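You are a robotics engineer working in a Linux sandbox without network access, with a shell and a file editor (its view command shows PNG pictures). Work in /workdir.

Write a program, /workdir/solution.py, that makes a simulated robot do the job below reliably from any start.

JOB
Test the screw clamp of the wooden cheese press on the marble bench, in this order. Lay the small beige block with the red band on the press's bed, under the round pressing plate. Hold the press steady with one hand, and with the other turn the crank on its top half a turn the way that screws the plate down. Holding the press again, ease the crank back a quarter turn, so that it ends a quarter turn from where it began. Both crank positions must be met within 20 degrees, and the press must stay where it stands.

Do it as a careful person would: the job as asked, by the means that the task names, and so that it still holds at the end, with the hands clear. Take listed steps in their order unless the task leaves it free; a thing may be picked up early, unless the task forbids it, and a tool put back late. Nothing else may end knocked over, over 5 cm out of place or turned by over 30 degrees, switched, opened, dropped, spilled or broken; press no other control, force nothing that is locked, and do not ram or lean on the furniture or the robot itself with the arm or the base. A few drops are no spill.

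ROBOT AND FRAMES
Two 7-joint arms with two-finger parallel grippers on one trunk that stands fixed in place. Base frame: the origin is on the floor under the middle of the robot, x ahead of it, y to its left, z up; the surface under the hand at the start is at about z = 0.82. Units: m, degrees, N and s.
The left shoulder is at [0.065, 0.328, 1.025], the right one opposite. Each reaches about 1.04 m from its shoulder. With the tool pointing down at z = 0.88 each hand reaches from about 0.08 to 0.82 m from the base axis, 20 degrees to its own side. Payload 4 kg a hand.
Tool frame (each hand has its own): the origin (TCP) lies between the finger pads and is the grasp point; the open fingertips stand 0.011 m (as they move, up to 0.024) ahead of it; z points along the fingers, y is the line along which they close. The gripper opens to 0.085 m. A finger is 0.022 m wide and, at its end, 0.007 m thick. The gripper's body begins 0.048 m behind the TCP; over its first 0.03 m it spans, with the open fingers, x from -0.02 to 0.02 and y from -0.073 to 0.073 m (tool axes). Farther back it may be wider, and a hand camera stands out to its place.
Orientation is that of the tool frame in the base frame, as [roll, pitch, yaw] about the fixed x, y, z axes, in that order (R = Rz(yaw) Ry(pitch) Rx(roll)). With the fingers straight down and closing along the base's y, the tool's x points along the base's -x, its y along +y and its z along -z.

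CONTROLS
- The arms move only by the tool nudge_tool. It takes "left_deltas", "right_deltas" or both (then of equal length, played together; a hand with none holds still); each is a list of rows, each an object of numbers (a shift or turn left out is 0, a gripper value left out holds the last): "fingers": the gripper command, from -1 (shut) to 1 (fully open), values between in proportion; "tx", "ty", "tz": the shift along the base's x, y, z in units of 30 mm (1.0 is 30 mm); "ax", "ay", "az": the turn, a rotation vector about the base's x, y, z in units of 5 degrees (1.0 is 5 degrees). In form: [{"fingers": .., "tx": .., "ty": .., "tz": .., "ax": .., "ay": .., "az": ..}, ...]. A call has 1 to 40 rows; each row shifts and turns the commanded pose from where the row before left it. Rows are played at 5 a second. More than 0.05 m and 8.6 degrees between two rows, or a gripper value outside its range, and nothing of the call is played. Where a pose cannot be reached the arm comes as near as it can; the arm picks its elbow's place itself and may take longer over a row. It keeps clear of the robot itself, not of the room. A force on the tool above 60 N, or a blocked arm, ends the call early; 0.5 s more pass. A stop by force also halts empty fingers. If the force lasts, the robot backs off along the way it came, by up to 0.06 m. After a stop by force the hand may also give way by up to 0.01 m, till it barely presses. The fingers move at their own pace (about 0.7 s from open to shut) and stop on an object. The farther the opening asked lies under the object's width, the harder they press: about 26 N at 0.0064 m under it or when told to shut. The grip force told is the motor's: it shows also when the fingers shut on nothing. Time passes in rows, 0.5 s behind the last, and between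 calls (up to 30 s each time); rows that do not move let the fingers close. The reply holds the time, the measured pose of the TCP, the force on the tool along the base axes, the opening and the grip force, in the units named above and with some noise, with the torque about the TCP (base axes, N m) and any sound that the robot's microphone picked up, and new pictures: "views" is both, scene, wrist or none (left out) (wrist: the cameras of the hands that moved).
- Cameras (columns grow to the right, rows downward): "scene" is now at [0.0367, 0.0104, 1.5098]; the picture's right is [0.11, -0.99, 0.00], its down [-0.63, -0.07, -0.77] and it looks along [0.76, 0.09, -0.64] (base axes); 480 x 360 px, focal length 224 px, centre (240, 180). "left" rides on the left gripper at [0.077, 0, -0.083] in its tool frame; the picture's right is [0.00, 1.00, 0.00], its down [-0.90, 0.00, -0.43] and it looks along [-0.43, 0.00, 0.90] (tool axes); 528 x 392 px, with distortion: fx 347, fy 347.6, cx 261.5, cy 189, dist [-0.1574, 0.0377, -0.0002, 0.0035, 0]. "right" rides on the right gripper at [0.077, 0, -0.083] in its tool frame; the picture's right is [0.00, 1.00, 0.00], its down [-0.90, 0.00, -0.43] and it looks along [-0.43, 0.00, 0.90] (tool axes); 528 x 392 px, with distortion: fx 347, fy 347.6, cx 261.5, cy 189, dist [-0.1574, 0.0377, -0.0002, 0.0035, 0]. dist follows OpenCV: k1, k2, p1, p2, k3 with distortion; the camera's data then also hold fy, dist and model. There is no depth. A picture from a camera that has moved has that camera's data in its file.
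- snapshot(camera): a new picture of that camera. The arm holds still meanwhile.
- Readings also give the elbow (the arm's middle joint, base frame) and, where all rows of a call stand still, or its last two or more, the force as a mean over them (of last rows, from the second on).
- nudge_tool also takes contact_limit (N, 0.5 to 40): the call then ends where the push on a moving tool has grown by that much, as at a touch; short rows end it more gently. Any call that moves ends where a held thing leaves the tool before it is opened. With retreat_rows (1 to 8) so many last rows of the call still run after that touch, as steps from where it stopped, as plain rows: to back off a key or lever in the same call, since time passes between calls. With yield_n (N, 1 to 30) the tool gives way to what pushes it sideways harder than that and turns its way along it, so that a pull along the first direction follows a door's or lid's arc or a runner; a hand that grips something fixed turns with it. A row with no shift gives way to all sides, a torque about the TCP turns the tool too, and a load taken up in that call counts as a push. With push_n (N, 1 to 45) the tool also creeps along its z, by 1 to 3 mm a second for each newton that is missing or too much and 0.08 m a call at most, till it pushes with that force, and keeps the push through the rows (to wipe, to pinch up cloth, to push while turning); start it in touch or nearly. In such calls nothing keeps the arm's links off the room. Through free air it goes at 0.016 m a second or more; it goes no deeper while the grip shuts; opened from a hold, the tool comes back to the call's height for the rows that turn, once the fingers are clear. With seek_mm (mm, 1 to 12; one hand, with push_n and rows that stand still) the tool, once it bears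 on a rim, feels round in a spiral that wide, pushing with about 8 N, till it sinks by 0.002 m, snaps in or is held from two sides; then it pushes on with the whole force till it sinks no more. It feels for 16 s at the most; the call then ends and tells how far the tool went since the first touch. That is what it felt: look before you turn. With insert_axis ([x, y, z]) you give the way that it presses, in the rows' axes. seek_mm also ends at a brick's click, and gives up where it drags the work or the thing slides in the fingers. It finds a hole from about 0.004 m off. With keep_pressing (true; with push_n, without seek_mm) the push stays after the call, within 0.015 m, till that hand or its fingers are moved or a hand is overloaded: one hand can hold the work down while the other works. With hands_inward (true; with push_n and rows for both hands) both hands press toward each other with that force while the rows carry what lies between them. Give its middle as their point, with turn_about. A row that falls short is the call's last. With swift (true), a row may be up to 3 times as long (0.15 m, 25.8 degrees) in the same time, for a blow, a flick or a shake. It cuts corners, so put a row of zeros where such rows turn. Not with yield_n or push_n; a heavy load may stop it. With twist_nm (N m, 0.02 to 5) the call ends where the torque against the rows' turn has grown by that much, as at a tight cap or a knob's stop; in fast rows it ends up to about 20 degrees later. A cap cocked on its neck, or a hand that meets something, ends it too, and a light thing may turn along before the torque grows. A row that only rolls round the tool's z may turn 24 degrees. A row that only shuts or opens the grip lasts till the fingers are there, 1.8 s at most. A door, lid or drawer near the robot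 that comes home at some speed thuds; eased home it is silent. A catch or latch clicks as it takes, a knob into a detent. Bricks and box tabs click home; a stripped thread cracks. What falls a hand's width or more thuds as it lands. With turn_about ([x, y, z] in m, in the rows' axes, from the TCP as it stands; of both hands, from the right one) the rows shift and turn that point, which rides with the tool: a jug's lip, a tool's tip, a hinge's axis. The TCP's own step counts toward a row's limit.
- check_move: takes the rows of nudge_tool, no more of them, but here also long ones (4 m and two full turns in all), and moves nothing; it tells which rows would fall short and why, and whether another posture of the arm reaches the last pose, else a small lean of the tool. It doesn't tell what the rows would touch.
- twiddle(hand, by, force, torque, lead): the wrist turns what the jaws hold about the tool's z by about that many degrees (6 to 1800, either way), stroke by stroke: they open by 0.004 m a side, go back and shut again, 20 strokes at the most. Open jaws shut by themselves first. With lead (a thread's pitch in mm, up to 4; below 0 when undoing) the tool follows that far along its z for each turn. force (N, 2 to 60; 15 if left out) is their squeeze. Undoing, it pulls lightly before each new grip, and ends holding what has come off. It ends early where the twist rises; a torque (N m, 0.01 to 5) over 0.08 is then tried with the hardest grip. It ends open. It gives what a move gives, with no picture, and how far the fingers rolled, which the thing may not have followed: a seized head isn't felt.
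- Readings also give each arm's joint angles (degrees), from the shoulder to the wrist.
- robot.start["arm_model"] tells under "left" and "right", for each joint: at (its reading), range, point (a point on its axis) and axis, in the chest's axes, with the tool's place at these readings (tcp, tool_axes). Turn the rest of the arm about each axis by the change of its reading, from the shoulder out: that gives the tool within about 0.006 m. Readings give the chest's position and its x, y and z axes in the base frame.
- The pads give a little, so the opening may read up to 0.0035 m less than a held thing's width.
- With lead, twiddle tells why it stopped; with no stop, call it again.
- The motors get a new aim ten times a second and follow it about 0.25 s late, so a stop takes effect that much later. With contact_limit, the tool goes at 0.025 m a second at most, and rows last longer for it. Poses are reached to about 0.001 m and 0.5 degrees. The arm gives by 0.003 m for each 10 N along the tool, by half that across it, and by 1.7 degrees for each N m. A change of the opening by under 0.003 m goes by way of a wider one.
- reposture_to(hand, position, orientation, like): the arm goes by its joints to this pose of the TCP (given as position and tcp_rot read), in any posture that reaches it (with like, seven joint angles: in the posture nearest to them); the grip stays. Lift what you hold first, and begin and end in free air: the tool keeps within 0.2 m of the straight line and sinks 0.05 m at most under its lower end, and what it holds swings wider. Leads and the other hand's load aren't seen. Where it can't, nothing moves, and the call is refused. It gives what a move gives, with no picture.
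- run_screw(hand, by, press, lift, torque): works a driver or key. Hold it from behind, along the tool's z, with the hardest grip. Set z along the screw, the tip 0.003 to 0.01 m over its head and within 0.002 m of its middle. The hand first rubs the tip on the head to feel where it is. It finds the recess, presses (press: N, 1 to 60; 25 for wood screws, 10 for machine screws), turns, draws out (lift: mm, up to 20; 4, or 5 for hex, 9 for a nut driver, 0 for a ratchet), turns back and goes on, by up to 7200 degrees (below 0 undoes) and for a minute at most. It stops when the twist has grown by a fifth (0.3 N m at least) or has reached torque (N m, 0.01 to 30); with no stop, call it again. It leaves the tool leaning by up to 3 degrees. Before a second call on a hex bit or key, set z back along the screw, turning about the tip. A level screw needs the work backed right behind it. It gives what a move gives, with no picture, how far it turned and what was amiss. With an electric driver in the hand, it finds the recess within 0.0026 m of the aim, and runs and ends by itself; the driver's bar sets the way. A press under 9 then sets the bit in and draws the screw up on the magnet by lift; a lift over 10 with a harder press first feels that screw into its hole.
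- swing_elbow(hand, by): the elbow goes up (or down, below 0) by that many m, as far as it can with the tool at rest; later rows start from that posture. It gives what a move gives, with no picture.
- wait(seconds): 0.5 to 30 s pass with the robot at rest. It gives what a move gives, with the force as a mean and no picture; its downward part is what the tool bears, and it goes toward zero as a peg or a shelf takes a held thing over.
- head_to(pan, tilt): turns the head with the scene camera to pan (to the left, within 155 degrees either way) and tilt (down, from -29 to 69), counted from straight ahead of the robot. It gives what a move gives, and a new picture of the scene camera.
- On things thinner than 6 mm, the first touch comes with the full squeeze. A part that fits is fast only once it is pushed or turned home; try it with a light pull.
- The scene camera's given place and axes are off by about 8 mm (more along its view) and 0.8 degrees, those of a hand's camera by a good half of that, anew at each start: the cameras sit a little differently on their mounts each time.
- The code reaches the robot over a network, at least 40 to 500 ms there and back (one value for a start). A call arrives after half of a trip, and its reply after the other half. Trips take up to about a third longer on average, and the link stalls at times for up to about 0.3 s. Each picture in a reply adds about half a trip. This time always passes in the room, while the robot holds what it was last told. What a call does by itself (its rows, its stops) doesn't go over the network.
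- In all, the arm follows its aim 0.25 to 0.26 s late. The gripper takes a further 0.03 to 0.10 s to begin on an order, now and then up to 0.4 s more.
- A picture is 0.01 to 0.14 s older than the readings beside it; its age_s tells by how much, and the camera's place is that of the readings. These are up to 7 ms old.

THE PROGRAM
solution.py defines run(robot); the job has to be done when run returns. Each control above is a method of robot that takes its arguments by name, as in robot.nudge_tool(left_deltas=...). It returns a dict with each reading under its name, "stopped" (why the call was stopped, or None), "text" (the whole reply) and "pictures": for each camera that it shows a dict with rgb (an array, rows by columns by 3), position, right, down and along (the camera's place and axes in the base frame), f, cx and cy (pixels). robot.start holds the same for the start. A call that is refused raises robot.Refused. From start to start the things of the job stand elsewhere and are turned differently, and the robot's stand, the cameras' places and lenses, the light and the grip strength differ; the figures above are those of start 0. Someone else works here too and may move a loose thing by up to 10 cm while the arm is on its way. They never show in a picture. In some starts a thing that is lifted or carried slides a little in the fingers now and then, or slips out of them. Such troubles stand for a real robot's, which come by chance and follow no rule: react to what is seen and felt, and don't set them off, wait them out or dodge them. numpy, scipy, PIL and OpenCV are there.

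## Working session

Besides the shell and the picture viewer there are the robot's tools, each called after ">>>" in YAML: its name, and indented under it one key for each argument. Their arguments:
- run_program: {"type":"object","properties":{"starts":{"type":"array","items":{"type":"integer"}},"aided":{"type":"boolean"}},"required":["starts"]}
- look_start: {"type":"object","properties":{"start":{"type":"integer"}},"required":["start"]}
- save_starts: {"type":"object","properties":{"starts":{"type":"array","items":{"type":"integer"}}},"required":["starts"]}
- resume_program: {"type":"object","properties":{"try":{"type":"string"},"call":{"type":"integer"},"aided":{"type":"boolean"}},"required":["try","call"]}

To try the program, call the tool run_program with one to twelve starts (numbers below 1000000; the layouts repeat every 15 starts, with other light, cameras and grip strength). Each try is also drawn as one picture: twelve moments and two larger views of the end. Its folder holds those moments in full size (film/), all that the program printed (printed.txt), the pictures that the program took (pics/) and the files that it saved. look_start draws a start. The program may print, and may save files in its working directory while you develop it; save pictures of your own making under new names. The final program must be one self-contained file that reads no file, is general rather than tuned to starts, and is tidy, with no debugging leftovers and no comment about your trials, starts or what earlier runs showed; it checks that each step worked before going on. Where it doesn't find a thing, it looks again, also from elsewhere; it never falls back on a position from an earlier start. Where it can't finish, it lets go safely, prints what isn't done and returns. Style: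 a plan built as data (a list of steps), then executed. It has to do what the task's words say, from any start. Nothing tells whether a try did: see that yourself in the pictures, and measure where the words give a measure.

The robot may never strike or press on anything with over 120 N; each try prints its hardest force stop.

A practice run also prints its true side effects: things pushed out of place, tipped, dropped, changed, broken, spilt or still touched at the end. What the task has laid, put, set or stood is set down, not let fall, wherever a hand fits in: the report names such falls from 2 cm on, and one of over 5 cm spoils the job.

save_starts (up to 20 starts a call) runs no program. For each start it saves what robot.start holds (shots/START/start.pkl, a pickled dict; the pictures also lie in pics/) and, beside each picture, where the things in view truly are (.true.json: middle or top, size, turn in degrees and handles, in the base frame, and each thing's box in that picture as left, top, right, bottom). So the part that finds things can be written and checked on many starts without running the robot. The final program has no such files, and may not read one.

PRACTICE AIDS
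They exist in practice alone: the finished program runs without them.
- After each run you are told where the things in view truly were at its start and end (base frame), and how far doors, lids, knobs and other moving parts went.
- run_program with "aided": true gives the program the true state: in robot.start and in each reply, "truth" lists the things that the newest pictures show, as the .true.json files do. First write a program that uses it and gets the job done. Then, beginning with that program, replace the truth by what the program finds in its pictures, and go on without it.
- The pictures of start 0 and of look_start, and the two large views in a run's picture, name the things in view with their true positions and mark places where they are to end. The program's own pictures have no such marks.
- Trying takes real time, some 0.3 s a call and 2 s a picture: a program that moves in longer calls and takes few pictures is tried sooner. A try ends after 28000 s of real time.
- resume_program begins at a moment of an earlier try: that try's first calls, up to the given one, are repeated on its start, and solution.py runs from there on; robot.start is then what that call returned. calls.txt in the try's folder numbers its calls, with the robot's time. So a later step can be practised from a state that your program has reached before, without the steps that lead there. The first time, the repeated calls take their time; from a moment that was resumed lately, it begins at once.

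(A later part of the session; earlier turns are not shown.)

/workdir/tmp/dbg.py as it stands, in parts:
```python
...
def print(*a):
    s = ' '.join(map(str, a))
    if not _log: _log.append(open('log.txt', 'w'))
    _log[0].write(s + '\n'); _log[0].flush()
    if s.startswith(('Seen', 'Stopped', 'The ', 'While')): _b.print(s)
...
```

```bash
cd /workdir && sed -n 420,800p solution.py
```

```text
        return (model - extents) / scale + BLOCK_ROUNDING

    fits = [(least_squares(misfit, [0, 0, yaw], x_scale=[0.01, 0.01, 20], args=(size,)), size)
            for size in sizes for yaw in (20, 80, 140)]
    fit, size = min(fits, key=lambda pair: pair[0].cost * (1 if pair[1] == BLOCK_RESTS[0] else 1.5))
    return Block(foot + [fit.x[0], fit.x[1], 0], fit.x[2], size), np.sqrt(np.mean(fit.fun ** 2))


def find_block(view, press, sizes=BLOCK_RESTS):
    """The beige block with its red band, on the bench or on the press's bed, or None."""
    either = cv2.morphologyEx((view.beige | view.red).astype(np.uint8), cv2.MORPH_CLOSE, np.ones((5, 5)))
    rows, columns = np.indices(either.shape)
    count, bands, stats, middles = cv2.connectedComponentsWithStats(view.red.astype(np.uint8))
    best, best_misfit = None, 1.0
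    for band in range(1, count):
        foot = place_of(view, middles[band], press)
        if foot is None:
            continue
        scale = view.focal[0] / view.seen(foot)[2]
        if not 3e-5 < stats[band, cv2.CC_STAT_AREA] / scale ** 2 < 8e-4:
            continue
        close = np.hypot(columns - middles[band][0], rows - middles[band][1]) < 0.037 * scale + 1
        labels = cv2.connectedComponents(either * close)[1]
        blob = (labels == labels[bands == band].max()) & (labels > 0)
        if (blob & view.beige).sum() < max(2e-4 * scale ** 2, 0.35 * blob.sum()):
            continue
        outline = cv2.convexHull(cv2.findNonZero(blob.astype(np.uint8)))[:, 0]
        block, misfit = fit_block(view, outline, foot, sizes)
        if misfit < min(best_misfit, 0.002 + 1 / scale):
            best, best_misfit = block, misfit
    return best


def standing_things(views, block):
    """Points on whatever else stands around the block: where all views show the same above the bench."""
    def mean(image):
        return cv2.blur(image, (9, 9))

    offsets = np.arange(-0.22, 0.22, 0.002)
    cells = (block.foot * [1, 1, 0] + grid(offsets, offsets, (BENCH_Z,))).reshape(len(offsets), -1, 3)
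    heights = np.arange(0, 0.15, 0.005)
    agreement = []
    for height in heights:
        patches = [sample(view.light, view.project(cells + height * UP), 0) for view in views]
        in_all = cv2.erode(np.min(patches, axis=0), np.ones((11, 11))) > 0
        spreads = [np.sqrt(np.maximum(mean(p * p) - mean(p) ** 2, 0) + 4) for p in patches]
        agreement.append(in_all * np.min(
            [(mean(patches[i] * patches[j]) - mean(patches[i]) * mean(patches[j])) / (spreads[i] * spreads[j])
             for i, j in itertools.combinations(range(len(views)), 2)], axis=0))
    agreement = np.array(agreement)
    tops = heights[agreement.argmax(0)]
    stands = (agreement.max(0) > np.maximum(0.85, agreement[:2].max(0) + 0.15)) & (tops > 0.02)
    stands &= (abs((cells - block.foot) @ level_axes(block.yaw))[..., :2]
               > np.array(block.size[:2]) / 2 + 0.012).any(-1)
    stands = cv2.morphologyEx(stands.astype(np.uint8), cv2.MORPH_OPEN, np.ones((3, 3))) > 0
    feet, tops = cells[::2, ::2][stands[::2, ::2]], tops[::2, ::2][stands[::2, ::2]]
    return np.vstack([feet + (tops * share)[:, None] * UP for share in np.linspace(0.2, 1, 7)])


# ------------------------------------------------------------------ motion

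def hand_clearance(points, axes, obstacles, opening=FULL_OPENING, fingertips=True):
    """The hand's distance from a tree of obstacle points, for each of the given poses."""
    balls = [(0, 0, -0.125, 0.046), (0, 0, -0.17, 0.047), (0, 0, -0.22, 0.048), (0, 0, -0.29, 0.06),
             (0.08, 0, -0.097, 0.019), (-0.045, 0, -0.1, 0.026)]
    for side in (1, -1):
        pad = side * opening / 2
        balls += [(0.062, side * 0.025, -0.15, 0.022), (0, side * 0.035, -0.085, 0.024),
                  (0, side * 0.052, -0.06, 0.021), (0, pad + side * 0.012, -0.032, 0.018)]
        if fingertips:
            balls += [(0, pad + side * 0.006, -0.01, 0.012), (0, pad + side * 0.002, 0.01, 0.009)]
    balls = np.array(balls)
    centres = points[..., None, :] + balls[:, :3] @ np.swapaxes(axes, -1, -2)
    return (obstacles.query(centres, distance_upper_bound=0.4)[0] - balls[:, 3]).min(-1)


class Arm:
    """Kinematics of one arm, for many postures (rows of joint angles in radians) at once."""

    def __init__(self, model, chest, chest_axes):
        self.zero = np.radians(model["at"])
        self.low, self.high = np.radians(model["range"]).T
        self.points = chest + np.array(model["point"]) @ chest_axes
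        self.axes = np.array(model["axis"]) @ chest_axes
        self.tool = Pose(chest + np.array(model["tcp"]) @ chest_axes,
                         (np.array(model["tool_axes"]) @ chest_axes).T)
        self.shoulder = self.points[1]

    def frames(self, postures):
        """The tool's points and axes, and the joints' points and axes."""
        turn, shift = np.tile(np.eye(3), (len(postures), 1, 1)), np.zeros((len(postures), 3))
        points, axes = [], []
        for point, axis, angle in zip(self.points, self.axes, (postures - self.zero).T):
            points.append(turn @ point + shift)
            axes.append(turn @ axis)
            turn = turn @ Rotation.from_rotvec(np.outer(angle, axis)).as_matrix()
            shift = points[-1] - turn @ point
        return turn @ self.tool.point + shift, turn @ self.tool.axes, np.stack(points, 1), np.stack(axes, 1)

    def skeleton(self, postures):
        """Points along the links, from the middle of the upper arm to the gripper's body."""
        tool, _, joints, _ = self.frames(postures)
        links = np.concatenate([joints[:, 2:], (joints[:, 6:] + tool[:, None]) / 2], 1)
        return np.concatenate([links, (links[:, 1:] + links[:, :-1]) / 2], 1)

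    def solve(self, postures, pose, rounds):
        """Moves the postures to the pose by the least joint travel. Gives them and their errors."""
        for _ in range(rounds):
            tool, tool_axes, joints, axes = self.frames(postures)
            spin = Rotation.from_matrix(pose.axes @ tool_axes.transpose(0, 2, 1)).as_rotvec()
            error = np.hstack([pose.point - tool, 0.3 * spin])
            effect = np.concatenate([np.cross(axes, tool[:, None] - joints), 0.3 * axes], 2)
            step = effect @ np.linalg.solve(effect.transpose(0, 2, 1) @ effect + 1e-4 * np.eye(6),
                                            error[..., None])
            postures = np.clip(postures + np.clip(step[..., 0], -0.4, 0.4), self.low, self.high)
        return postures, np.linalg.norm(error, axis=1)

    def route_costs(self, postures, route, robot_body):
        """How awkward the route is from each posture; infinite where it cannot be followed."""
        travel, strain = np.zeros(len(postures)), np.zeros(len(postures))
        for pose in subdivide(route):
            after, errors = self.solve(postures, pose, 3)
            step = np.linalg.norm(after - postures, axis=1)
            postures, travel = after, travel + step
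            skeleton = self.skeleton(postures)
            margins = np.array([
                (np.minimum(postures - self.low, self.high - postures).min(1) - 0.06) / 0.3,
                (postures[:, 3] - 0.3) / 0.3,
                (0.6 - step) / 0.4,
                (skeleton[:, 1, 2] - self.shoulder[2] - 0.12) / 0.1,
                (robot_body.query(skeleton)[0].min(1) - 0.12) / 0.1,
                (0.003 - errors) / 0.002]).min(0)
            strain = np.maximum(strain, np.where(margins < 0, np.inf, 1 - margins))
        return travel + 8 * strain

    def postures_for(self, route, robot_body):
        """A spread of postures at route[0] that can follow the route, and their costs."""
        seeds = np.random.default_rng(0).uniform(self.low, self.high, (400, 7)) * [1, 0.5, 1, 1, 1, 0.7, 0.8]
        postures, errors = self.solve(seeds, route[0], 30)
        postures = postures[errors < 5e-4]
        costs = self.route_costs(postures, [route[0], *route], robot_body) if len(postures) else np.zeros(0)
        return postures[costs < np.inf], costs[costs < np.inf]

    def swing_costs(self, firsts, lasts, obstacles):
        """The cost of swinging the joints from the first postures to the last; infinite near an obstacle."""
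        swings = np.linspace(firsts, lasts, 20, axis=1)
        points, axes, _, _ = self.frames(swings.reshape(-1, 7))
        clearances = hand_clearance(points, axes, obstacles).reshape(len(swings), -1).min(1)
        points = points.reshape(len(swings), -1, 3)
        line = np.linspace(points[0, 0], points[0, -1], 20)
        # A swing that strays is replaced by one of the robot's own, within 0.2 m of the line.
        strays = (cKDTree(line).query(points)[0].max(1) > 0.18) | (points[..., 2].min(1) < line[:, 2].min() - 0.04)
        high = obstacles.data[obstacles.data[:, 2] > line[:, 2].min() - 0.12]
        clearances[strays] = cKDTree(line).query(high)[0].min(initial=1) - 0.2
        return np.where(clearances > 0.05, 4 + 8 * strays + np.linalg.norm(lasts - firsts, axis=1), np.inf)


class Link:
    """The robot, with its newest readings."""

    def __init__(self, robot):
        self.robot = robot
        self.readings = dict(robot.start)

    def call(self, control, **arguments):
        reply = getattr(self.robot, control)(**arguments)
        self.readings.update(reply)
        return reply


class Hand:
    """One arm with its gripper and camera."""

    def __init__(self, link, name):
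        self.link, self.name = link, name
        self.side = 1 if name == "left" else -1
        start = link.readings
        self.arm = Arm(start["arm_model"][name], np.array(start["chest position"]),
                       np.array(start["chest axes"]))
        self.tint = self.mount_error = None
        self.holding = None

    def reading(self, what):
        return np.array(self.link.readings[f"{self.name}_{what}"], float)

    @property
    def pose(self):
        return Pose(self.reading("position"),
                    Rotation.from_euler("xyz", self.reading("tcp_rot"), degrees=True).as_matrix())

    @property
    def posture(self):
        return np.radians(self.reading("joint angles"))

    def grips(self, width):
        return abs(self.reading("gripper_width") + 0.002 - width) < 0.006 and self.reading("finger_force") > 4

    def keeps(self, width):
        """Whether a thing of that width is still between the fingers, which squeeze anew if they are slack."""
        if not self.grips(width):
            self.set_fingers(*[max(width - 0.02, 0)] * 3)
        return self.grips(width)

    def play(self, rows, **options):
        """Plays the rows; False if they were stopped."""
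        for first in range(0, len(rows), 40):
            reply = self.link.call("nudge_tool", **{f"{self.name}_deltas": rows[first:first + 40]}, **options)
            if reply["stopped"]:
                return False
        return True

    def move(self, *route, stride=0.025, guard=None):
        """Goes straight from pose to pose, stopping at a push of guard newtons. True on arrival."""
        poses = [self.pose] + subdivide([self.pose, *route], stride, 6)
        rows = [dict(zip(("tx", "ty", "tz", "ax", "ay", "az"),
                         np.r_[(b.point - a.point) / 0.03, np.degrees(a.turn_to(b)) / 5].tolist()))
                for a, b in zip(poses, poses[1:])]
        played = self.play(rows + [{}], **({"contact_limit": guard} if guard else {}))
        return played and np.linalg.norm(self.pose.point - route[-1].point) < 0.012

    def set_fingers(self, *openings):
        self.play([{"fingers": float(min(2 * opening / FULL_OPENING - 1, 1))} for opening in openings])

    def close_on(self, width):
        """Shuts the fingers, slowly where they meet a thing of that width. True if they hold it."""
        self.set_fingers(*(width + np.arange(0.012, 0, -0.004)), *[width - 0.012] * 3)
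        return self.grips(width)

    def swing(self, pose, postures, costs, most=np.inf):
        """Swings the joints to the cheapest of these postures at the pose, if it costs under most."""
        orientation = Rotation.from_matrix(pose.axes).as_euler("xyz", degrees=True)
        for best in np.argsort(costs)[:min(3, (costs < most).sum())]:
            try:
                self.link.call("reposture_to", hand=self.name, position=pose.point.tolist(),
                               orientation=orientation.tolist(), like=np.degrees(postures[best]).tolist())
            except self.link.robot.Refused:
                continue
            return np.linalg.norm(self.pose.point - pose.point) < 0.012
        return False

    def enter(self, route, obstacles, robot_body):
        """Goes to route[0], straight or by a swing, in a posture that can follow the rest. False if it cannot."""
        way = subdivide([self.pose, route[0]])
        clearances = hand_clearance(np.array([p.point for p in way]), np.array([p.axes for p in way]), obstacles)
        straight_cost = np.inf
        if clearances.min() > min(0.02, clearances[0] - 0.003, clearances[-1] - 0.003):
            straight_cost = self.arm.route_costs(self.posture[None], [self.pose, *route], robot_body)[0]
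        postures, costs = self.arm.postures_for(route, robot_body)
        if len(postures) and self.swing(
                route[0], postures, costs + self.arm.swing_costs(self.posture[None], postures, obstacles),
                straight_cost):
            return True
        return straight_cost < np.inf and self.move(route[0])

    def refold_for(self, route, obstacles, robot_body):
        """Changes the arm's posture on the spot to one from which it can swing to the route. True if done."""
        postures, costs = self.arm.postures_for(route, robot_body)
        here, errors = self.arm.solve(postures, self.pose, 40)
        fit = errors < 5e-4
        return fit.any() and self.swing(
            self.pose, here[fit], costs[fit] + self.arm.swing_costs(self.posture[None], here[fit], obstacles)
            + self.arm.swing_costs(here[fit], postures[fit], obstacles))

    def look(self):
        picture = self.link.call("snapshot", camera=self.name)["pictures"][self.name]
        if self.tint is None:
            self.tint = grey_tint(np.asarray(picture["rgb"]))
        if self.mount_error is None and self.reading("gripper_width") > FULL_OPENING - 0.002:
            self.mount_error = mount_error_from_fingers(View(picture, self.tint), self.pose, FULL_OPENING)
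        return View(picture, self.tint, np.zeros(3) if self.mount_error is None else self.mount_error)


class Grasp(NamedTuple):
    """A way to take the block and the way that it is to be put down again."""
    hand: Hand
    side: int  # quarter turns from the block's length to the direction of the fingers
    dip: float
    put_azimuth: float
    put_dip: float
    goal: np.ndarray

    def width(self, block):
        return block.size[1 - self.side % 2]

    def opening(self, block):
        return min(self.width(block) + 0.026, FULL_OPENING)

    def pose_at(self, block, foot, azimuth, dip):
        """The fingertips reach to just above the ground, with the pads around the block's middle."""
        cos, sin, _ = heading_vector(self.dip)
        height = FINGER_REACH * sin + FINGER_HALF_WIDTH * cos + block.size[2] / 2 - 0.008
        return Pose.aimed(foot - 0.007 * heading_vector(azimuth) + height * UP, azimuth, dip)

    def take(self, block):
        return self.pose_at(block, block.foot, block.yaw + 90 * self.side, self.dip)

    def put(self, block):
        return self.pose_at(block, self.goal, self.put_azimuth, self.put_dip)


# --------------------------------------------------------------------- job

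class Job:
    """What is known about the scene, and the steps that change it."""

    def __init__(self, robot):
        self.link = Link(robot)
        self.hands = [Hand(self.link, "left"), Hand(self.link, "right")]
        self.scene_tint = grey_tint(np.asarray(robot.start["pictures"]["scene"]["rgb"]))
        self.press = self.press_at_first = self.holder = self.cranker = None
        self.clutter, self.failed_grasps = np.zeros((0, 3)), []

    # Getting about

    def other(self, hand):
        return self.hands[hand is self.hands[0]]

    def surroundings(self, hand):
        """Trees of points on the press with its outskirts, and on the rest of the robot."""
        other = self.other(hand)
        mast = grid((-0.03, 0.03), (0,), np.arange(0.9, 1.6, 0.05))
        return (cKDTree(np.vstack([self.press.cloud(), self.press.outskirts()]) if self.press else mast),
                cKDTree(np.vstack([mast, other.arm.skeleton(other.posture[None])[0]])))

    def enter(self, hand, route):
        """Brings the hand to the route's start, if need be by way of its resting place. False if it cannot."""
        obstacles, robot_body = self.surroundings(hand)
        if hand.enter(route, obstacles, robot_body):
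            return True
        if not len(hand.arm.postures_for(route, robot_body)[0]):
            return False
        self.rest(hand)
        return hand.enter(route, obstacles, robot_body) or (
            hand.refold_for(route, obstacles, robot_body) and hand.enter(route, obstacles, robot_body))

    def rest_pose(self, hand):
        """Raised on the hand's own side, with its camera on the press."""
        point = np.array([0.38, 0.38 * hand.side, 1.22])
        inward = -hand.side * bearing(point, self.press) if self.press else 0
        return Pose.aimed(point, -hand.side * np.clip(inward, 32, 55), 5)

    def rest(self, hand):
        pose = self.rest_pose(hand)
        if np.linalg.norm(hand.pose.point - pose.point) < 0.01 and np.linalg.norm(hand.pose.turn_to(pose)) < 0.1:
            return
        for _ in range(2 * TRIES):
            if hand.enter([pose], *self.surroundings(hand)):
                return
            towards = pose.point - hand.pose.point
            hand.move(hand.pose.back(0.03).shifted(0.03 * towards / np.linalg.norm(towards)), guard=5)
        raise Unfinished(f"the {hand.name} hand cannot get back to its resting place")

    # Looking

    def scene_views(self):
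        """Pictures of the head camera: as it stands, then turned to several sides."""
        yield View(self.link.call("snapshot", camera="scene")["pictures"]["scene"], self.scene_tint)
        for pan, tilt in ((0, 52), (35, 42), (-35, 42), (0, 38)):
            yield View(self.link.call("head_to", pan=pan, tilt=tilt)["pictures"]["scene"], self.scene_tint)

    def measure_press(self, view, guess, crank_range=40):
        """Takes the press's pose from the view. Gives whether the body, and the knob, were seen."""
        press, knob_seen = fit_press(view, guess)
        if press and crank_range:
            crank = spot_crank(view, press, guess.crank + np.arange(-crank_range, crank_range, 3))
            if crank is not None:
                press, knob_seen = fit_press(view, press._replace(crank=crank), (6, 3, 3))
        if press:
            self.press = press if knob_seen else press._replace(crank=guess.crank)
        return press is not None, knob_seen

    def survey_press(self, hand):
        """Measures the press from the hand's resting place, wherever it stands. True if it was seen."""
        self.rest(hand)
        view = hand.look()
        if self.press and self.measure_press(view, self.press, 180)[0]:
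            return True
        rough = spot_press(view)
        crank = self.press.crank if self.press else 0
        return rough is not None and self.measure_press(view, rough._replace(crank=crank), 180)[0]
```

```bash
cd /workdir && sed -n 800,1190p solution.py
```

```text
    def find_press(self):
        """Spots the press with the head camera and measures it with those of the hands."""
        first = View(self.link.readings["pictures"]["scene"], self.scene_tint)
        for view in itertools.chain([first], self.scene_views()):
            self.press = spot_press(view)
            if any([self.survey_press(hand) for hand in self.hands]):
                left_reaches = np.linalg.norm(self.hands[0].arm.shoulder[:2] - self.press[:2]) < 0.9
                self.cranker, self.holder = self.hands if left_reaches else self.hands[::-1]
                return
        raise Unfinished("the press is not in sight")

    def bed_view_poses(self, hand, foot):
        """Low in front of the press, from where the camera sees in under the plate."""
        return [Pose.aimed(foot + 0.025 * UP, self.press.heading - slant * hand.side, 22).back(0.13)
                for slant in (20, 35, 50)]

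    def overhead_poses(self, hand, foot):
        """Three poses side by side from which the camera looks down on that place of the bench."""
        back, left, _ = self.press.local(foot)
        camera = self.press.place([min(back - 0.02, -0.23), left, 0.31])
        pose = Pose.aimed(camera, bearing(hand.arm.shoulder, foot), 55)
        pose = pose.shifted(-pose.axes @ CAMERA_PLACE)
        ahead, aside = np.cross(UP, pose.axes[:, 1]), pose.axes[:, 1]
        return [pose.shifted(shift) for shift in (0.025 * aside, -0.025 * aside, 0.04 * ahead)]

    def inspect_bed(self, hand, foot):
        """The block, as seen around that place of the bed, or None."""
        if not any(self.enter(hand, [pose]) for pose in self.bed_view_poses(hand, foot)):
            return None
        view = hand.look()
        self.measure_press(view, self.press, 0)
        return find_block(view, self.press)

    def inspect_bench(self, hand, foot):
        """The block, as seen around that place of the bench, or None. Notes what stands near it."""
        poses = self.overhead_poses(hand, foot)
        if not self.enter(hand, poses):
            return None
        views = [hand.look()]
        block = find_block(views[0], self.press)
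        if block and block.is_near(foot):
            views += [hand.look() for pose in poses[1:] if hand.move(pose)]
            block = find_block(views[-1], self.press) or block
            if len(views) == len(poses):
                self.clutter = standing_things(views, block)
        return block

    def block_leads(self, last_place):
        """Places at which to look for the block, the likeliest first."""
        if last_place is not None:
            yield last_place
        self.clear_hands()
        for view in self.scene_views():
            yield from spot_blocks(view, self.press)[:1]
            self.clear_hands()
        yield self.press.place([0, 0, BED_TOP])
        for left in (0, -0.22, 0.22, -0.44, 0.44):
            yield self.press.place([-0.21, left, 0])

    def handiest(self, foot):
        """The hand for which that place is at the most comfortable distance."""
        return min(self.hands, key=lambda hand: abs(np.linalg.norm((foot - hand.arm.shoulder)[:2]) - 0.64))

    def locate_block(self, hand, last_place):
        """Gives the block, seen from close by, and the hand that sees it."""
        for foot in self.block_leads(last_place):
            hand = hand if foot is last_place else self.handiest(foot)
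            self.rest(self.other(hand))
            for _ in range(TRIES):
                block = (self.inspect_bed if Block(foot).on_bed else self.inspect_bench)(hand, foot)
                if block is None:
                    break
                if block.is_near(foot):
                    return hand, block
                foot = block.foot
        raise Unfinished("the block is not in sight")

    # Moving the block

    def block_moves(self, block):
        """Gives dips for taking and for putting the block, the goal, and a cost.

        A steep grasp clears the things on the bench but not the plate, so the block is first
        landed on the bed's front and taken again with a flat hand. One that stands on edge is
        tipped over on the way.
        """
        if block.on_bed and block.lies_flat:
            yield UNDER_PLATE_DIP, UNDER_PLATE_DIP, self.press.place([0, 0, BED_TOP]), 0
            return
        for side in (1, -1):
            landing = self.press.place([LANDING[0], LANDING[1] * side, BED_TOP])
            detour = 6 * np.linalg.norm(landing - block.foot)
            dip, tipping = (52, 0) if block.lies_flat else (78, 55)
            for change in (0, 10, -10, -16):
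                yield dip + change, dip + change - tipping, landing, detour + 0.03 * abs(change)

    def raised(self, block, grasp):
        """The grasp with the block just off the ground and, if it lay under the bed's edge, drawn out."""
        back, left, _ = self.press.local(block.foot)
        under = 0 if block.on_bed or abs(left) > BED_WIDTH + 0.04 else max(back + BED_DEPTH + 0.05, 0)
        return grasp.take(block).up(0.008).shifted(-under * heading_vector(self.press.heading))

    def grasps(self, block, hand_in_use):
        """The ways in which either hand can take the block, those that keep clearest of all things first."""
        press = cKDTree(self.press.cloud())
        things = cKDTree(np.vstack([self.press.cloud(), self.press.cup_room(), self.clutter]))
        # Smooth things show only in part, so they may reach higher than they were seen to.
        doubtful = cKDTree(np.vstack([self.clutter + rise * UP for rise in (0, 0.03, 0.06)]))
        ranked = []
        for hand, side, (dip, put_dip, goal, cost), slant in itertools.product(
                self.hands, range(4) if block.lies_flat else (1, 3), self.block_moves(block), (20, 35)):
            grasp = Grasp(hand, side, dip, self.press.heading - slant * hand.side, put_dip, goal)
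            take = grasp.take(block)
            points = np.array([take.point, take.back(0.03).point, take.back(0.06).point,
                               self.raised(block, grasp).up(0 if block.on_bed else 0.02).point])
            from_press, from_things, from_doubtful = (
                hand_clearance(points, take.axes, tree, grasp.opening(block), not block.on_bed).min()
                for tree in (press, things, doubtful))
            awkward = abs(wrapped(block.yaw + 90 * side - bearing(hand.arm.shoulder, block.foot)))
            if from_press > 0 and awkward < 110:
                failures = sum(np.linalg.norm(take.point - pose.point) < 0.02
                               and np.linalg.norm(take.turn_to(pose)) < 0.1 for pose in self.failed_grasps)
                cost += (awkward / 40 + 0.3 * (side % 2) + slant / 20 + 1.5 * (hand is not hand_in_use)
                         + 250 * max(0.02 - from_things, 0) + 50 * max(0.05 - from_doubtful, 0) + 3 * failures)
                ranked.append((cost, grasp))
        return [grasp for _, grasp in sorted(ranked, key=lambda pair: pair[0])]

    def carry_route(self, block, grasp):
        """From the grasp to just above the goal; from the bench it leads round the cup at the spout."""
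        raised, put = self.raised(block, grasp), grasp.put(block)
        if block.on_bed:
            return [raised, put.up(0.008)] if block.lies_flat else [raised.up(0.012), put.up(0.02)]
        over = put.up(0.025)
        side = np.sign(self.press.local(grasp.goal)[1])
        gate = self.press.place([-0.22, 0.11 * side, over.point[2] - BENCH_Z])
        return [raised, raised.up(gate[2] - raised.point[2]), Pose(gate, put.axes), over]

    def approach_block(self, block, hand_in_use):
        """Brings an open hand to the block. Gives the grasp that it is ready for."""
        for grasp in self.grasps(block, hand_in_use):
            hand, before, put = grasp.hand, grasp.take(block).back(0.09), grasp.put(block)
            self.rest(self.other(hand))
            if self.enter(hand, [before if block.on_bed else before.up(0.09), before, grasp.take(block),
                                 *self.carry_route(block, grasp), put, put.back(0.06)]):
                hand.set_fingers(grasp.opening(block))
                return grasp
        raise Unfinished("the block lies where neither hand can take it")

    def take_block(self, block, grasp):
        """Closes the hand on the block, if it still lies as planned. Gives the block as last seen."""
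        hand = grasp.hand
        for distance in (0.09, 0.035, 0):
            if not hand.move(grasp.take(block).back(distance), guard=4):
                break
            if distance:
                seen = find_block(hand.look(), self.press, [block.size])
                if seen is None:
                    break
                seen = seen._replace(yaw=block.yaw + wrapped(seen.yaw - block.yaw, 180))
                if np.linalg.norm(seen.foot - block.foot) > 0.015 or abs(seen.yaw - block.yaw) > 15:
                    return seen
                block = seen
            elif hand.close_on(grasp.width(block)):
                hand.holding = "block"
                return block
        self.failed_grasps.append(grasp.take(block))
        return block

    def set_down(self, hand, depth):
        """Lowers the hand by at most depth until what it holds bears on something, and opens it."""
        hand.move(hand.pose.up(-depth), stride=0.002, guard=3)
        hand.set_fingers(hand.reading("gripper_width") + 0.022)
        hand.holding = None

    def carry_block(self, block, grasp):
        """Takes the held block to the grasp's goal. Gives the place where it should now be."""
        hand, width = grasp.hand, grasp.width(block)
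        *free, over = self.carry_route(block, grasp)
        arrived = hand.move(*free) and hand.keeps(width) and hand.move(over, guard=6)
        if not hand.keeps(width):
            print("The block slipped out of the fingers.")
            hand.holding = None
            below = hand.pose.point * [1, 1, 0] + BENCH_Z * UP
            return below + BED_TOP * UP * self.press.is_over_bed(below)
        if arrived:
            self.set_down(hand, over.point[2] - grasp.put(block).point[2] + 0.015)
            return grasp.goal
        hand.move(*free[::-1], grasp.take(block).up(0.01), guard=8)
        self.set_down(hand, 0.02)
        self.failed_grasps.append(grasp.take(block))
        return block.foot

    def lay_block(self):
        hand = place = None
        for _ in range(4 * TRIES):
            hand, block = self.locate_block(hand, place)
            off_centre = np.linalg.norm(self.press.local(block.foot)[:2])
            if block.on_bed and block.lies_flat and off_centre < BLOCK_TOLERANCE:
                print(f"Seen: the block lies {1000 * off_centre:.0f} mm from the middle of the bed.")
                return
            grasp = self.approach_block(block, hand)
            hand, block = grasp.hand, self.take_block(block, grasp)
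            place = self.carry_block(block, grasp) if hand.holding else block.foot
            if hand.reading("gripper_width") < grasp.width(block) + 0.01:
                hand.set_fingers(grasp.opening(block))
            hand.move(hand.pose.back(0.06), guard=8)
            if not Block(place).on_bed:
                hand.move(hand.pose.up(max(BENCH_Z + 0.18 - hand.pose.point[2], 0)))
        raise Unfinished("the block could not be brought under the plate")

    # Holding the press and turning its crank

    def post_pose(self, hand, slant):
        return Pose.aimed(self.press.post(hand.side), self.press.heading - slant * hand.side, 15).back(0.003)

    def hold_post(self, hand):
        """Grips the post on the hand's own side."""
        for _ in range(TRIES):
            slant = next((s for s in (30, 15, 45) if self.enter(
                hand, [self.post_pose(hand, s).back(0.17), self.post_pose(hand, s)])), None)
            if slant is not None and self.measure_press(hand.look(), self.press, 0)[0]:
                hand.set_fingers(0.065)
                if hand.move(self.post_pose(hand, slant), guard=3) and hand.close_on(POST_DIAMETER):
                    hand.holding = "press"
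                    return
                self.let_go(hand)
            self.survey_press(hand)
        raise Unfinished("the press could not be held")

    def hold_press(self):
        self.hold_post(self.holder)

    def knob_pose(self, angle, azimuth):
        offset = self.press._replace(crank=angle).knob_offset()
        return Pose.aimed(self.press.place(offset + KNOB_GRIP_HEIGHT * UP), self.press.heading + azimuth, 5)

    def crank_strokes(self, target, slant):
        """The poses of each stroke to the target.

        The hand turns along with the knob, which would otherwise roll on the pads and lever the press.
        """
        ends = np.linspace(self.press.crank, target, 2 + int(abs(target - self.press.crank) / LONGEST_STROKE))
        return [[self.knob_pose(angle, (first + last) / 2 - angle - slant * self.cranker.side)
                 for angle in np.linspace(first, last, 9)] for first, last in zip(ends, ends[1:])]

    def face_crank(self, turned):
        """Brings the hand before the knob, ready to turn it, and measures the crank. Gives the hand's slant."""
        hand = self.cranker
        for _ in range(TRIES):
            for slant in (25, 15, 35, 5):
                way = sum(self.crank_strokes((self.press_at_first or self.press).crank + turned, slant), [])
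                if self.enter(hand, [way[0].back(0.17), *way, way[-1].back(0.17)]):
                    before = self.press
                    if (all(self.measure_press(hand.look(), before))
                            and abs(self.press.crank - before.crank) < 25):
                        return slant
                    break
            self.survey_press(hand)
        raise Unfinished("the crank could not be seen or reached")

    def make_stroke(self, stroke):
        """Takes a new grip on the knob and leads it along, if the press is held. True if it got to the end."""
        hand = self.cranker
        hand.set_fingers(0.06, 0.06)
        if not (self.holder.keeps(POST_DIAMETER) and hand.move(stroke[0], guard=3)
                and hand.close_on(KNOB_DIAMETER)):
            return False
        hand.holding = "crank"
        arrived = hand.move(*stroke[1:], guard=20)
        reached = -90 - bearing((0, 0), self.press.local(hand.pose.point))
        self.press = self.press._replace(crank=self.press.crank + wrapped(reached - self.press.crank))
        return arrived and hand.keeps(KNOB_DIAMETER)

    def turn_crank(self, turned):
        """Turns the crank until it stands that far, clockwise, from where it began."""
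        for tries_left in range(TRIES, -1, -1):
            slant = self.face_crank(turned)
            self.press_at_first = self.press_at_first or self.press
            stands = self.press.crank - self.press_at_first.crank
            report = f"the crank stands {stands:.0f} degrees from where it began"
            if abs(stands - turned) < CRANK_TOLERANCE:
                print(f"Seen: {report}.")
                return
            if not tries_left:
                raise Unfinished(report)
            for stroke in self.crank_strokes(self.press_at_first.crank + turned, slant):
                if not self.make_stroke(stroke):
                    break
            self.let_go(self.cranker)
            if not self.holder.keeps(POST_DIAMETER):
                self.let_go(self.holder)
                self.hold_press()

    def let_go(self, hand):
        """Gives up what the hand holds, a block by setting it down, and backs away."""
        if hand.holding == "block":
            self.set_down(hand, hand.pose.point[2] - BENCH_Z)
        hand.set_fingers(0.065, 0.065)
        hand.holding = None
        if not hand.move(hand.pose.back(0.05), guard=8):
            raise Unfinished(f"the {hand.name} hand is caught")
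        hand.move(hand.pose.back(0.1))

    def release_press(self):
        self.let_go(self.holder)

    def check_plate_sank(self):
        """The holding hand, just drawn back, looks at the plate from its side."""
        hand = self.holder
        for _ in range(TRIES):
            seen, _ = self.measure_press(hand.look(), self.press, 0)
            sunk = self.press.plate_drop - self.press_at_first.plate_drop
            if seen and sunk > 0.002:
                print(f"Seen: the plate has sunk by {1000 * sunk:.0f} mm.")
                return
            hand.move(hand.pose.back(0.02))
        raise Unfinished("the plate was not seen to sink")

    def creep(self, hand):
        """How far the post on that hand's side has moved from where it stood."""
        return self.press.post(hand.side) - self.press_at_first.post(hand.side)

    def keep_press_in_place(self):
        """If the press has crept on the bench, each hand draws a post back to where it stood."""
        for tries_left in range(TRIES, -1, -1):
            creep = max(np.linalg.norm(self.creep(hand)) for hand in self.hands)
            report = f"the press stands up to {1000 * creep:.0f} mm from where it stood"
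            if creep < PRESS_TOLERANCE:
                print(f"Seen: {report}.")
                return
            if not tries_left:
                raise Unfinished(report)
            for hand in (self.holder, self.cranker):
                self.hold_post(hand)
                hand.move(hand.pose.shifted(-self.creep(hand)), stride=0.003, guard=30)
            for hand in (self.holder, self.cranker):
                self.let_go(hand)
            if not self.measure_press(self.cranker.look(), self.press, 0)[0]:
                self.survey_press(self.cranker)

    def clear_hands(self):
        for hand in (self.holder, self.cranker):
            self.rest(hand)

    def give_up(self):
        """Lets go of everything, the press last."""
        for hand in sorted(self.hands, key=lambda hand: hand.holding == "press"):
            if hand.holding:
                try:
                    self.let_go(hand)
                except (Unfinished, self.link.robot.Refused) as trouble:
                    print(f"While letting go: {trouble}.")


class Step(NamedTuple):
    name: str
    action: callable
    arguments: tuple = ()


PLAN = [
    Step("find the press", Job.find_press),
    Step("lay the block under the plate", Job.lay_block),
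    Step("draw the hands back", Job.clear_hands),
    Step("hold the press", Job.hold_press),
    Step("turn the crank half a turn down", Job.turn_crank, (180,)),
    Step("let go of the press", Job.release_press),
    Step("see that the plate sank", Job.check_plate_sank),
    Step("hold the press again", Job.hold_press),
    Step("ease the crank back a quarter turn", Job.turn_crank, (90,)),
    Step("let go of the press again", Job.release_press),
    Step("see that the press stands in its place", Job.keep_press_in_place),
    Step("take the hands clear", Job.clear_hands),
]


def run(robot):
    job = Job(robot)
    for index, step in enumerate(PLAN):
        try:
            step.action(job, *step.arguments)
        except (Unfinished, robot.Refused) as trouble:
            job.give_up()
            print(f"Stopped: {trouble}. Not done: {'; '.join(step.name for step in PLAN[index:])}.")
            return
        print(f"Done: {step.name}.")
```

```bash
cd /workdir && cat mk.sh; cat tmp/dbg.py; cat tmp/lg.sh; ls runs/021_start113/film
```

```text
#!/bin/sh
# mk.sh [dbg]
if [ "$1" = dbg ]; then cat main.py tmp/dbg.py > solution.py; else cp main.py solution.py; fi
python3 -c "import solution"


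# ---- development harness
import time as _time
np.set_printoptions(precision=3, suppress=True, linewidth=200)
_depth = [0]
import builtins as _b
_log = []
def print(*a):
    s = ' '.join(map(str, a))
    if not _log: _log.append(open('log.txt', 'w'))
    _log[0].write(s + '\n'); _log[0].flush()
    if s.startswith(('Seen', 'Stopped', 'The ', 'While')): _b.print(s)
_link = [None]
def _fmt(v):
    if isinstance(v, Hand): return v.name
    if isinstance(v, Press): return 'Press(%.4f,%.4f,h%.1f,c%.1f,d%.4f)' % tuple(v)
    if isinstance(v, Block): return 'Block(%s,%.1f,%s)' % (v.foot, v.yaw, v.size[2])
    if isinstance(v, Grasp): return 'Grasp(%s,s%d,dip%d,az%.0f,pd%d,%s)' % (v.hand.name, *v[1:])
    if isinstance(v, Pose):
        z = v.axes[:, 2]
        return 'Pose(%s,az%.0f,dip%.0f)' % (v.point, np.degrees(np.arctan2(z[1], z[0])), np.degrees(-np.arcsin(np.clip(z[2], -1, 1))))
    if isinstance(v, View): return 'view'
    if isinstance(v, np.ndarray): return str(v) if v.size < 8 else 'arr%s' % (v.shape,)
    if isinstance(v, (list, tuple)): return '[' + ','.join(_fmt(x) for x in v[:3]) + ('..%d' % len(v) if len(v) > 3 else '') + ']'
    if isinstance(v, cKDTree): return ''
    return str(v)
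def _wrap(f, name, quiet=False):
    def g(*a, **k):
        t = _time.process_time()
        args = ' '.join(_fmt(x) for x in a if not isinstance(x, Job))
        if not quiet: print('  ' * _depth[0] + '> ' + name, args)
        _depth[0] += 1
        try: r = f(*a, **k)
        finally: _depth[0] -= 1
        print('  ' * _depth[0] + '< ' + name, args if quiet else '', '=>', _fmt(r), '(%.1fs)' % (_time.process_time() - t), _fmt(a[0].press) if name == 'measure_press' else '')
        return r
    return g
for _n in 'enter locate_block approach_block take_block carry_block face_crank survey_press let_go'.split():
    setattr(Job, _n, _wrap(getattr(Job, _n), _n))
for _n in 'measure_press grasps'.split():
    setattr(Job, _n, _wrap(getattr(Job, _n), _n, True))
for _n in 'find_block spot_press spot_blocks standing_things mount_error_from_fingers'.split():
    globals()[_n] = _wrap(globals()[_n], _n, True)
_call = Link.call
_count = [0]
def _c(self, control, **a):
    _count[0] += 1
    try: r = _call(self, control, **a)
    except self.robot.Refused as e:
        print('  ' * _depth[0] + '#%d REFUSED %s %s' % (_count[0], control, e)); raise
    h = a.get('hand') or ('left' if 'left_deltas' in a else 'right' if 'right_deltas' in a else None)
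    s = '#%d %s' % (_count[0], control)
    if h:
        s += ' %s n=%d t=%.0f p=%s F=%s w=%.4f/%.0f q=%s' % (h, len(a.get(h + '_deltas', [])), r['clock'], np.array(r[h + '_position']), np.round(r[h + '_contact_force'], 1), r[h + '_gripper_width'], r[h + '_finger_force'], np.round(r[h + '_joint angles']).astype(int))
    else: s += ' %s' % a
    if r.get('stopped'): s += ' STOPPED ' + str(r['stopped'])
    for t in r.get('truth') or []:
        if t['name'] == 'guava paste block': s += ' T %s %.0f' % (t['centre'], t['yaw'])
    print('  ' * _depth[0] + s)
    return r
Link.call = _c
#!/bin/sh
sed -E 's/ q=\[[^]]*\]//; s/view Press\([^)]*\)//; s/nudge_tool //; s/ \([0-9.]+s\)//; s/  +/ /g; s/STOPPED stopped in/STOP/' "$1" | cut -c1-${2:-170}
00_0s.png
01_21s.png
02_39s.png
03_51s.png
04_71s.png
05_85s.png
06_108s.png
07_123s.png
08_148s.png
09_168s.png
10_200s.png
11_225s.png
```

```bash
cd /workdir && cp main.py tmp/main_v020.py && cat > solution.py <<'EOF'
def run(robot):
    print(robot.start["stopped"])
    print(robot.start["text"])
EOF
```

```text
(no output)
```

>>> resume_program:
  try: "021_start113"
  call: 78

```text
start 113: the program ran to its end; ended at 216 s after 0 calls; force stops 0; side effects: cheese press is still touched; picture: runs/022_start113/film.png
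truly, at the start (base frame, m): guava paste block middle [0.544, -0.022, 0.83], turned -102.0 degrees; cheese press bed top [0.77, 0.05, 0.935], turned -90.0 degrees; cheese press middle [0.752, 0.05, 0.985], turned -90.0 degrees; cheese press screw middle [0.77, -0.008, 1.185], turned to 0.0 degrees (shut 0.0, open 360.0); hooped curd middle [0.55, 0.3, 0.848], turned 90.0 degrees; cream jug middle [0.579, -0.268, 0.883], turned 150.0 degrees; hooped curd middle [0.55, 0.42, 0.848], turned 90.0 degrees; butter churn crank middle [0.73, -0.565, 1.03], turned to -0.0 degrees (shut 0.0, open 360.0)
truly, at the end (base frame, m): guava paste block middle [0.769, 0.049, 0.945], turned -111.0 degrees; cheese press bed top [0.769, 0.051, 0.935], turned -91.0 degrees; cheese press middle [0.752, 0.051, 0.985], turned -91.0 degrees; cheese press screw middle [0.767, 0.11, 1.185], turned to 177.3 degrees (shut 0.0, open 360.0); sprung follower of the cheese press middle [0.769, 0.051, 1.022], slid to -0.0 (shut 0.0, open 0.02); cheese press spindle middle [0.769, 0.051, 1.08], slid to 0.0059 (shut 0.0, open 0.048); whey cup middle [0.635, 0.034, 0.858], turned -90.0 degrees; cream jug middle [0.579, -0.268, 0.883], turned 150.0 degrees; hooped curd middle [0.55, 0.3, 0.848], turned 90.0 degrees; butter churn middle [0.737, -0.5, 0.95], turned -90.0 degrees
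truly, parts that move: cheese press screw turns from 0 (shut) to 360 (open) degrees: 0 at the start, 0 to 177.3 on the way, 177.3 at the end; butter churn crank turns from 0 (shut) to 360 (open) degrees: -0 at the start, -0 to -0 on the way, -0 at the end; sprung follower of the cheese press slides from 0 (shut) to 20 (open) mm: -0 at the start, -0 to -0 on the way, -0 at the end; cheese press spindle slides from 0 (shut) to 48 (open) mm: 0 at the start, 0 to 5.9 on the way, 5.9 at the end; dishcloth drawer slides from 0 (shut) to 331 (open) mm: 0 at the start, 0 to 0 on the way, 0 at the end; lantern crank turns from 0 (shut) to 360 (open) degrees: -0 at the start, -0 to -0 on the way, -0 at the end; churn dasher turns from 0 (shut) to 360 (open) degrees: -0 at the start, -0 to -0 on the way, -0 at the end; first meat safe door turns from 0 (shut) to 100 (open) degrees: 0 at the start, 0 to 0 on the way, 0 at the end
None
clock: 215.5
left_position: [0.7402, 0.1833, 1.2123]
left_tcp_rot: [179.1, -85.1, -43.2]
left_contact_force: [0.6, 0.1, 0.3]
left_torque: [0.04, -0.02, 0.0]
left_gripper_width: 0.065
left_finger_force: 0.1
left_joint angles: [-49.1, 61.5, -91.4, 91.7, 50.7, 5.4, 10.8]
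left_elbow: [0.2894, 0.6158, 1.2338]
right_position: [0.7676, -0.0659, 1.0113]
right_tcp_rot: [-179.8, -75.1, 29.5]
right_contact_force: [-3.3, 1.8, -0.3]
right_torque: [-0.01, -0.09, 0.0]
right_gripper_width: 0.0196
right_finger_force: 21.7
right_joint angles: [31.5, 42.8, 26.2, 103.3, -150.5, 47.4, 145.7]
right_elbow: [0.3054, -0.1851, 1.3342]
left joints allow a turn about the tool's z of: [190.0, -300.0]
chest position: [0.0, -0.0001, 1.0249]
chest axes: [[1.0, 0.0, 0.0001], [0.0, 1.0, 0.0], [-0.0001, 0.0, 1.0]]
head pan, tilt: [-3.2, 37.3]
```

```bash
cd /workdir && ./mk.sh dbg && echo built
```

```text
built
```

>>> run_program:
  starts: [113]

```text
start 113: the program ran to its end; ended at 303 s after 107 calls; force stops 0; side effects: none; picture: runs/023_start113/film.png
truly, at the start (base frame, m): guava paste block middle [0.544, -0.022, 0.83], turned -102.0 degrees; cheese press bed top [0.77, 0.05, 0.935], turned -90.0 degrees; cheese press middle [0.752, 0.05, 0.985], turned -90.0 degrees; cheese press screw middle [0.77, -0.008, 1.185], turned to 0.0 degrees (shut 0.0, open 360.0); hooped curd middle [0.55, 0.3, 0.848], turned 90.0 degrees; cream jug middle [0.579, -0.268, 0.883], turned 150.0 degrees; hooped curd middle [0.55, 0.42, 0.848], turned 90.0 degrees; butter churn crank middle [0.73, -0.565, 1.03], turned to -0.0 degrees (shut 0.0, open 360.0)
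truly, at the end (base frame, m): guava paste block middle [0.77, 0.049, 0.945], turned -110.0 degrees; cheese press bed top [0.77, 0.05, 0.935], turned -90.0 degrees; cheese press middle [0.752, 0.05, 0.985], turned -90.0 degrees; cheese press screw middle [0.712, 0.052, 1.185], turned to 91.4 degrees (shut 0.0, open 360.0); hooped curd middle [0.55, 0.42, 0.848], turned 90.0 degrees; hooped curd middle [0.55, 0.3, 0.848], turned 90.0 degrees; cream jug middle [0.579, -0.268, 0.883], turned 150.0 degrees; butter churn crank middle [0.73, -0.565, 1.03], turned to -0.0 degrees (shut 0.0, open 360.0)
truly, parts that move: cheese press screw turns from 0 (shut) to 360 (open) degrees: 0 at the start, 0 to 178.4 on the way, 91.4 at the end; butter churn crank turns from 0 (shut) to 360 (open) degrees: -0 at the start, -0 to -0 on the way, -0 at the end; sprung follower of the cheese press slides from 0 (shut) to 20 (open) mm: -0 at the start, -0 to -0 on the way, -0 at the end; cheese press spindle slides from 0 (shut) to 48 (open) mm: 0 at the start, 0 to 5.9 on the way, 3 at the end; dishcloth drawer slides from 0 (shut) to 331 (open) mm: 0 at the start, 0 to 0 on the way, 0 at the end; lantern crank turns from 0 (shut) to 360 (open) degrees: -0 at the start, -0 to -0 on the way, -0 at the end; churn dasher turns from 0 (shut) to 360 (open) degrees: -0 at the start, -0 to -0 on the way, -0 at the end; first meat safe door turns from 0 (shut) to 100 (open) degrees: 0 at the start, 0 to 0 on the way, 0 at the end
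Seen: the block lies 2 mm from the middle of the bed.
Seen: the crank stands 178 degrees from where it began.
Seen: the plate has sunk by 6 mm.
Seen: the crank stands 91 degrees from where it began.
Seen: the press stands up to 1 mm from where it stood.
```

```bash
cd /workdir && ./mk.sh && L=$(find runs/023_start113 -name log.txt) && grep -nE '#(6[6-9]|7[0-9]|8[0-3]) ' $L | sed -E 's/  +/ /g' | cut -c1-230; echo; paste <(sed -n 66,81p runs/021_start113/calls.txt) <(sed -n 66,81p runs/023_start113/calls.txt) <(sed -n 66,81p runs/022_start113/calls.txt 2>/dev/null); head -5 runs/021_start113/calls.txt; echo; grep -h STOPPED $(find runs -name log.txt) | sed -E 's/.*STOPPED//; s/[0-9.-]+/N/g' | sort | uniq -c | sort -rn | head -20
```

```text
130:#66 nudge_tool left n=2 t=192 p=[0.717 0.12 1.21 ] F=[ 0.3 0.8 -0.1] w=0.0604/0 q=[-43 46 -75 98 52 -11 -5]
131:#67 nudge_tool left n=8 t=195 p=[0.72 0.13 1.206] F=[ 0.4 -0.3 -0.3] w=0.0604/0 q=[ 25 19 0 107 -33 -36 26]
132:#68 nudge_tool left n=6 t=198 p=[0.719 0.122 1.206] F=[ 0.8 -6.5 0.7] w=0.0280/24 q=[ 25 19 0 107 -33 -36 26]
133:#69 nudge_tool left n=9 t=201 p=[0.769 0.139 1.206] F=[-5. -6.4 -1.2] w=0.0278/24 q=[-41 57 -82 88 59 -1 -2]
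135: #70 nudge_tool left n=2 t=203 p=[0.769 0.139 1.206] F=[-0.2 0.4 -0.6] w=0.0653/0 q=[-41 57 -82 88 59 -1 -2]
136: #71 nudge_tool left n=4 t=206 p=[0.737 0.181 1.213] F=[ 0.2 0.2 -0.8] w=0.0653/0 q=[-49 58 -87 94 59 0 -1]
137: #72 nudge_tool left n=6 t=208 p=[0.664 0.25 1.22 ] F=[ 0.5 0.4 -1.1] w=0.0653/0 q=[ -65 63 -101 104 58 8 2]
141: #73 reposture_to left n=0 t=212 p=[0.615 0.21 1.223] F=[-0.3 -0.3 0.3] w=0.0653/0 q=[-69 26 -88 123 6 -27 21]
143: #74 snapshot {'camera': 'left'}
149: #75 nudge_tool right n=2 t=215 p=[ 0.769 -0.067 1.011] F=[ 0.5 0.4 -0.1] w=0.0651/0 q=[ 32 43 27 103 -150 46 145]
150: #76 nudge_tool right n=3 t=218 p=[ 0.728 -0.095 1.024] F=[-0.5 0.2 0.7] w=0.0651/0 q=[ 32 37 28 112 -148 51 147]
151: #77 nudge_tool right n=6 t=220 p=[ 0.646 -0.142 1.048] F=[-0.4 0.2 0.5] w=0.0651/0 q=[ 31 27 31 127 -144 56 151]
154:#78 snapshot {'camera': 'right'}
159: #79 nudge_tool right n=2 t=222 p=[ 0.624 -0.148 1.056] F=[ 0.2 -0.2 0.1] w=0.0651/0 q=[ 31 24 32 131 -143 57 152]
161:#80 snapshot {'camera': 'right'}
163:#81 nudge_tool right n=1 t=224 p=[ 0.624 -0.148 1.056] F=[-0.2 -0.4 -0.3] w=0.0651/0 q=[ 31 24 32 131 -143 57 152]
164:#82 nudge_tool right n=8 t=232 p=[ 0.767 -0.069 1.011] F=[-0.3 0.6 -0.2] w=0.0651/0 q=[ 32 43 27 104 -150 48 145]
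165:#83 nudge_tool right n=6 t=234 p=[ 0.767 -0.069 1.011] F=[ 0.3 0. -0.1] w=0.0197/21 q=[ 32 43 27 104 -150 48 145]

66 185.5 s nudge_tool	66 192.5 s nudge_tool	66 183.2 s nudge_tool
67 187.5 s nudge_tool	67 195.0 s nudge_tool	67 185.2 s nudge_tool
68 187.7 s snapshot	68 197.7 s nudge_tool	68 185.4 s snapshot
69 189.6 s nudge_tool	69 200.9 s nudge_tool	69 187.3 s nudge_tool
70 197.4 s nudge_tool	70 202.8 s nudge_tool	70 195.0 s nudge_tool
71 199.8 s nudge_tool	71 205.7 s nudge_tool	71 197.4 s nudge_tool
72 203.3 s nudge_tool	72 207.6 s nudge_tool	72 200.5 s nudge_tool
73 205.2 s nudge_tool	73 212.4 s reposture_to	73 202.4 s nudge_tool
74 207.6 s nudge_tool	74 212.6 s snapshot	74 204.9 s nudge_tool
75 210.2 s nudge_tool	75 215.3 s nudge_tool	75 207.4 s nudge_tool
76 213.5 s nudge_tool	76 218.2 s nudge_tool	76 210.8 s nudge_tool
77 215.4 s nudge_tool	77 220.1 s nudge_tool	77 212.6 s nudge_tool
78 218.3 s nudge_tool	78 220.3 s snapshot	78 215.5 s nudge_tool
79 219.8 s nudge_tool	79 222.4 s nudge_tool	
80 222.7 s nudge_tool	80 222.6 s snapshot	
81 224.6 s nudge_tool	81 223.9 s nudge_tool	
1 13.4 s reposture_to
2 13.6 s snapshot
3 20.6 s nudge_tool
4 20.8 s snapshot
5 21.8 s snapshot

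     41  stopped in row N (right hand): the force on the tool changed by as much as was asked; the commanded pose now lies on the row's line, as far along as the tool got T [N, N, N] N
     13  stopped in row N (left hand): the force on the tool changed by as much as was asked; the commanded pose now lies on the row's line, as far along as the tool got T [N, N, N] N
      5  stopped in row N (left hand): the held thing left the tool; the commanded pose is now the measured one T [N, N, N] N
      3  stopped in row N (right hand): the held thing left the tool; the commanded pose is now the measured one T [N, N, N] N
      2  stopped in row N (left hand): the force on the tool changed by as much as was asked; the commanded pose now lies on the row's line, as far along as the tool got
```

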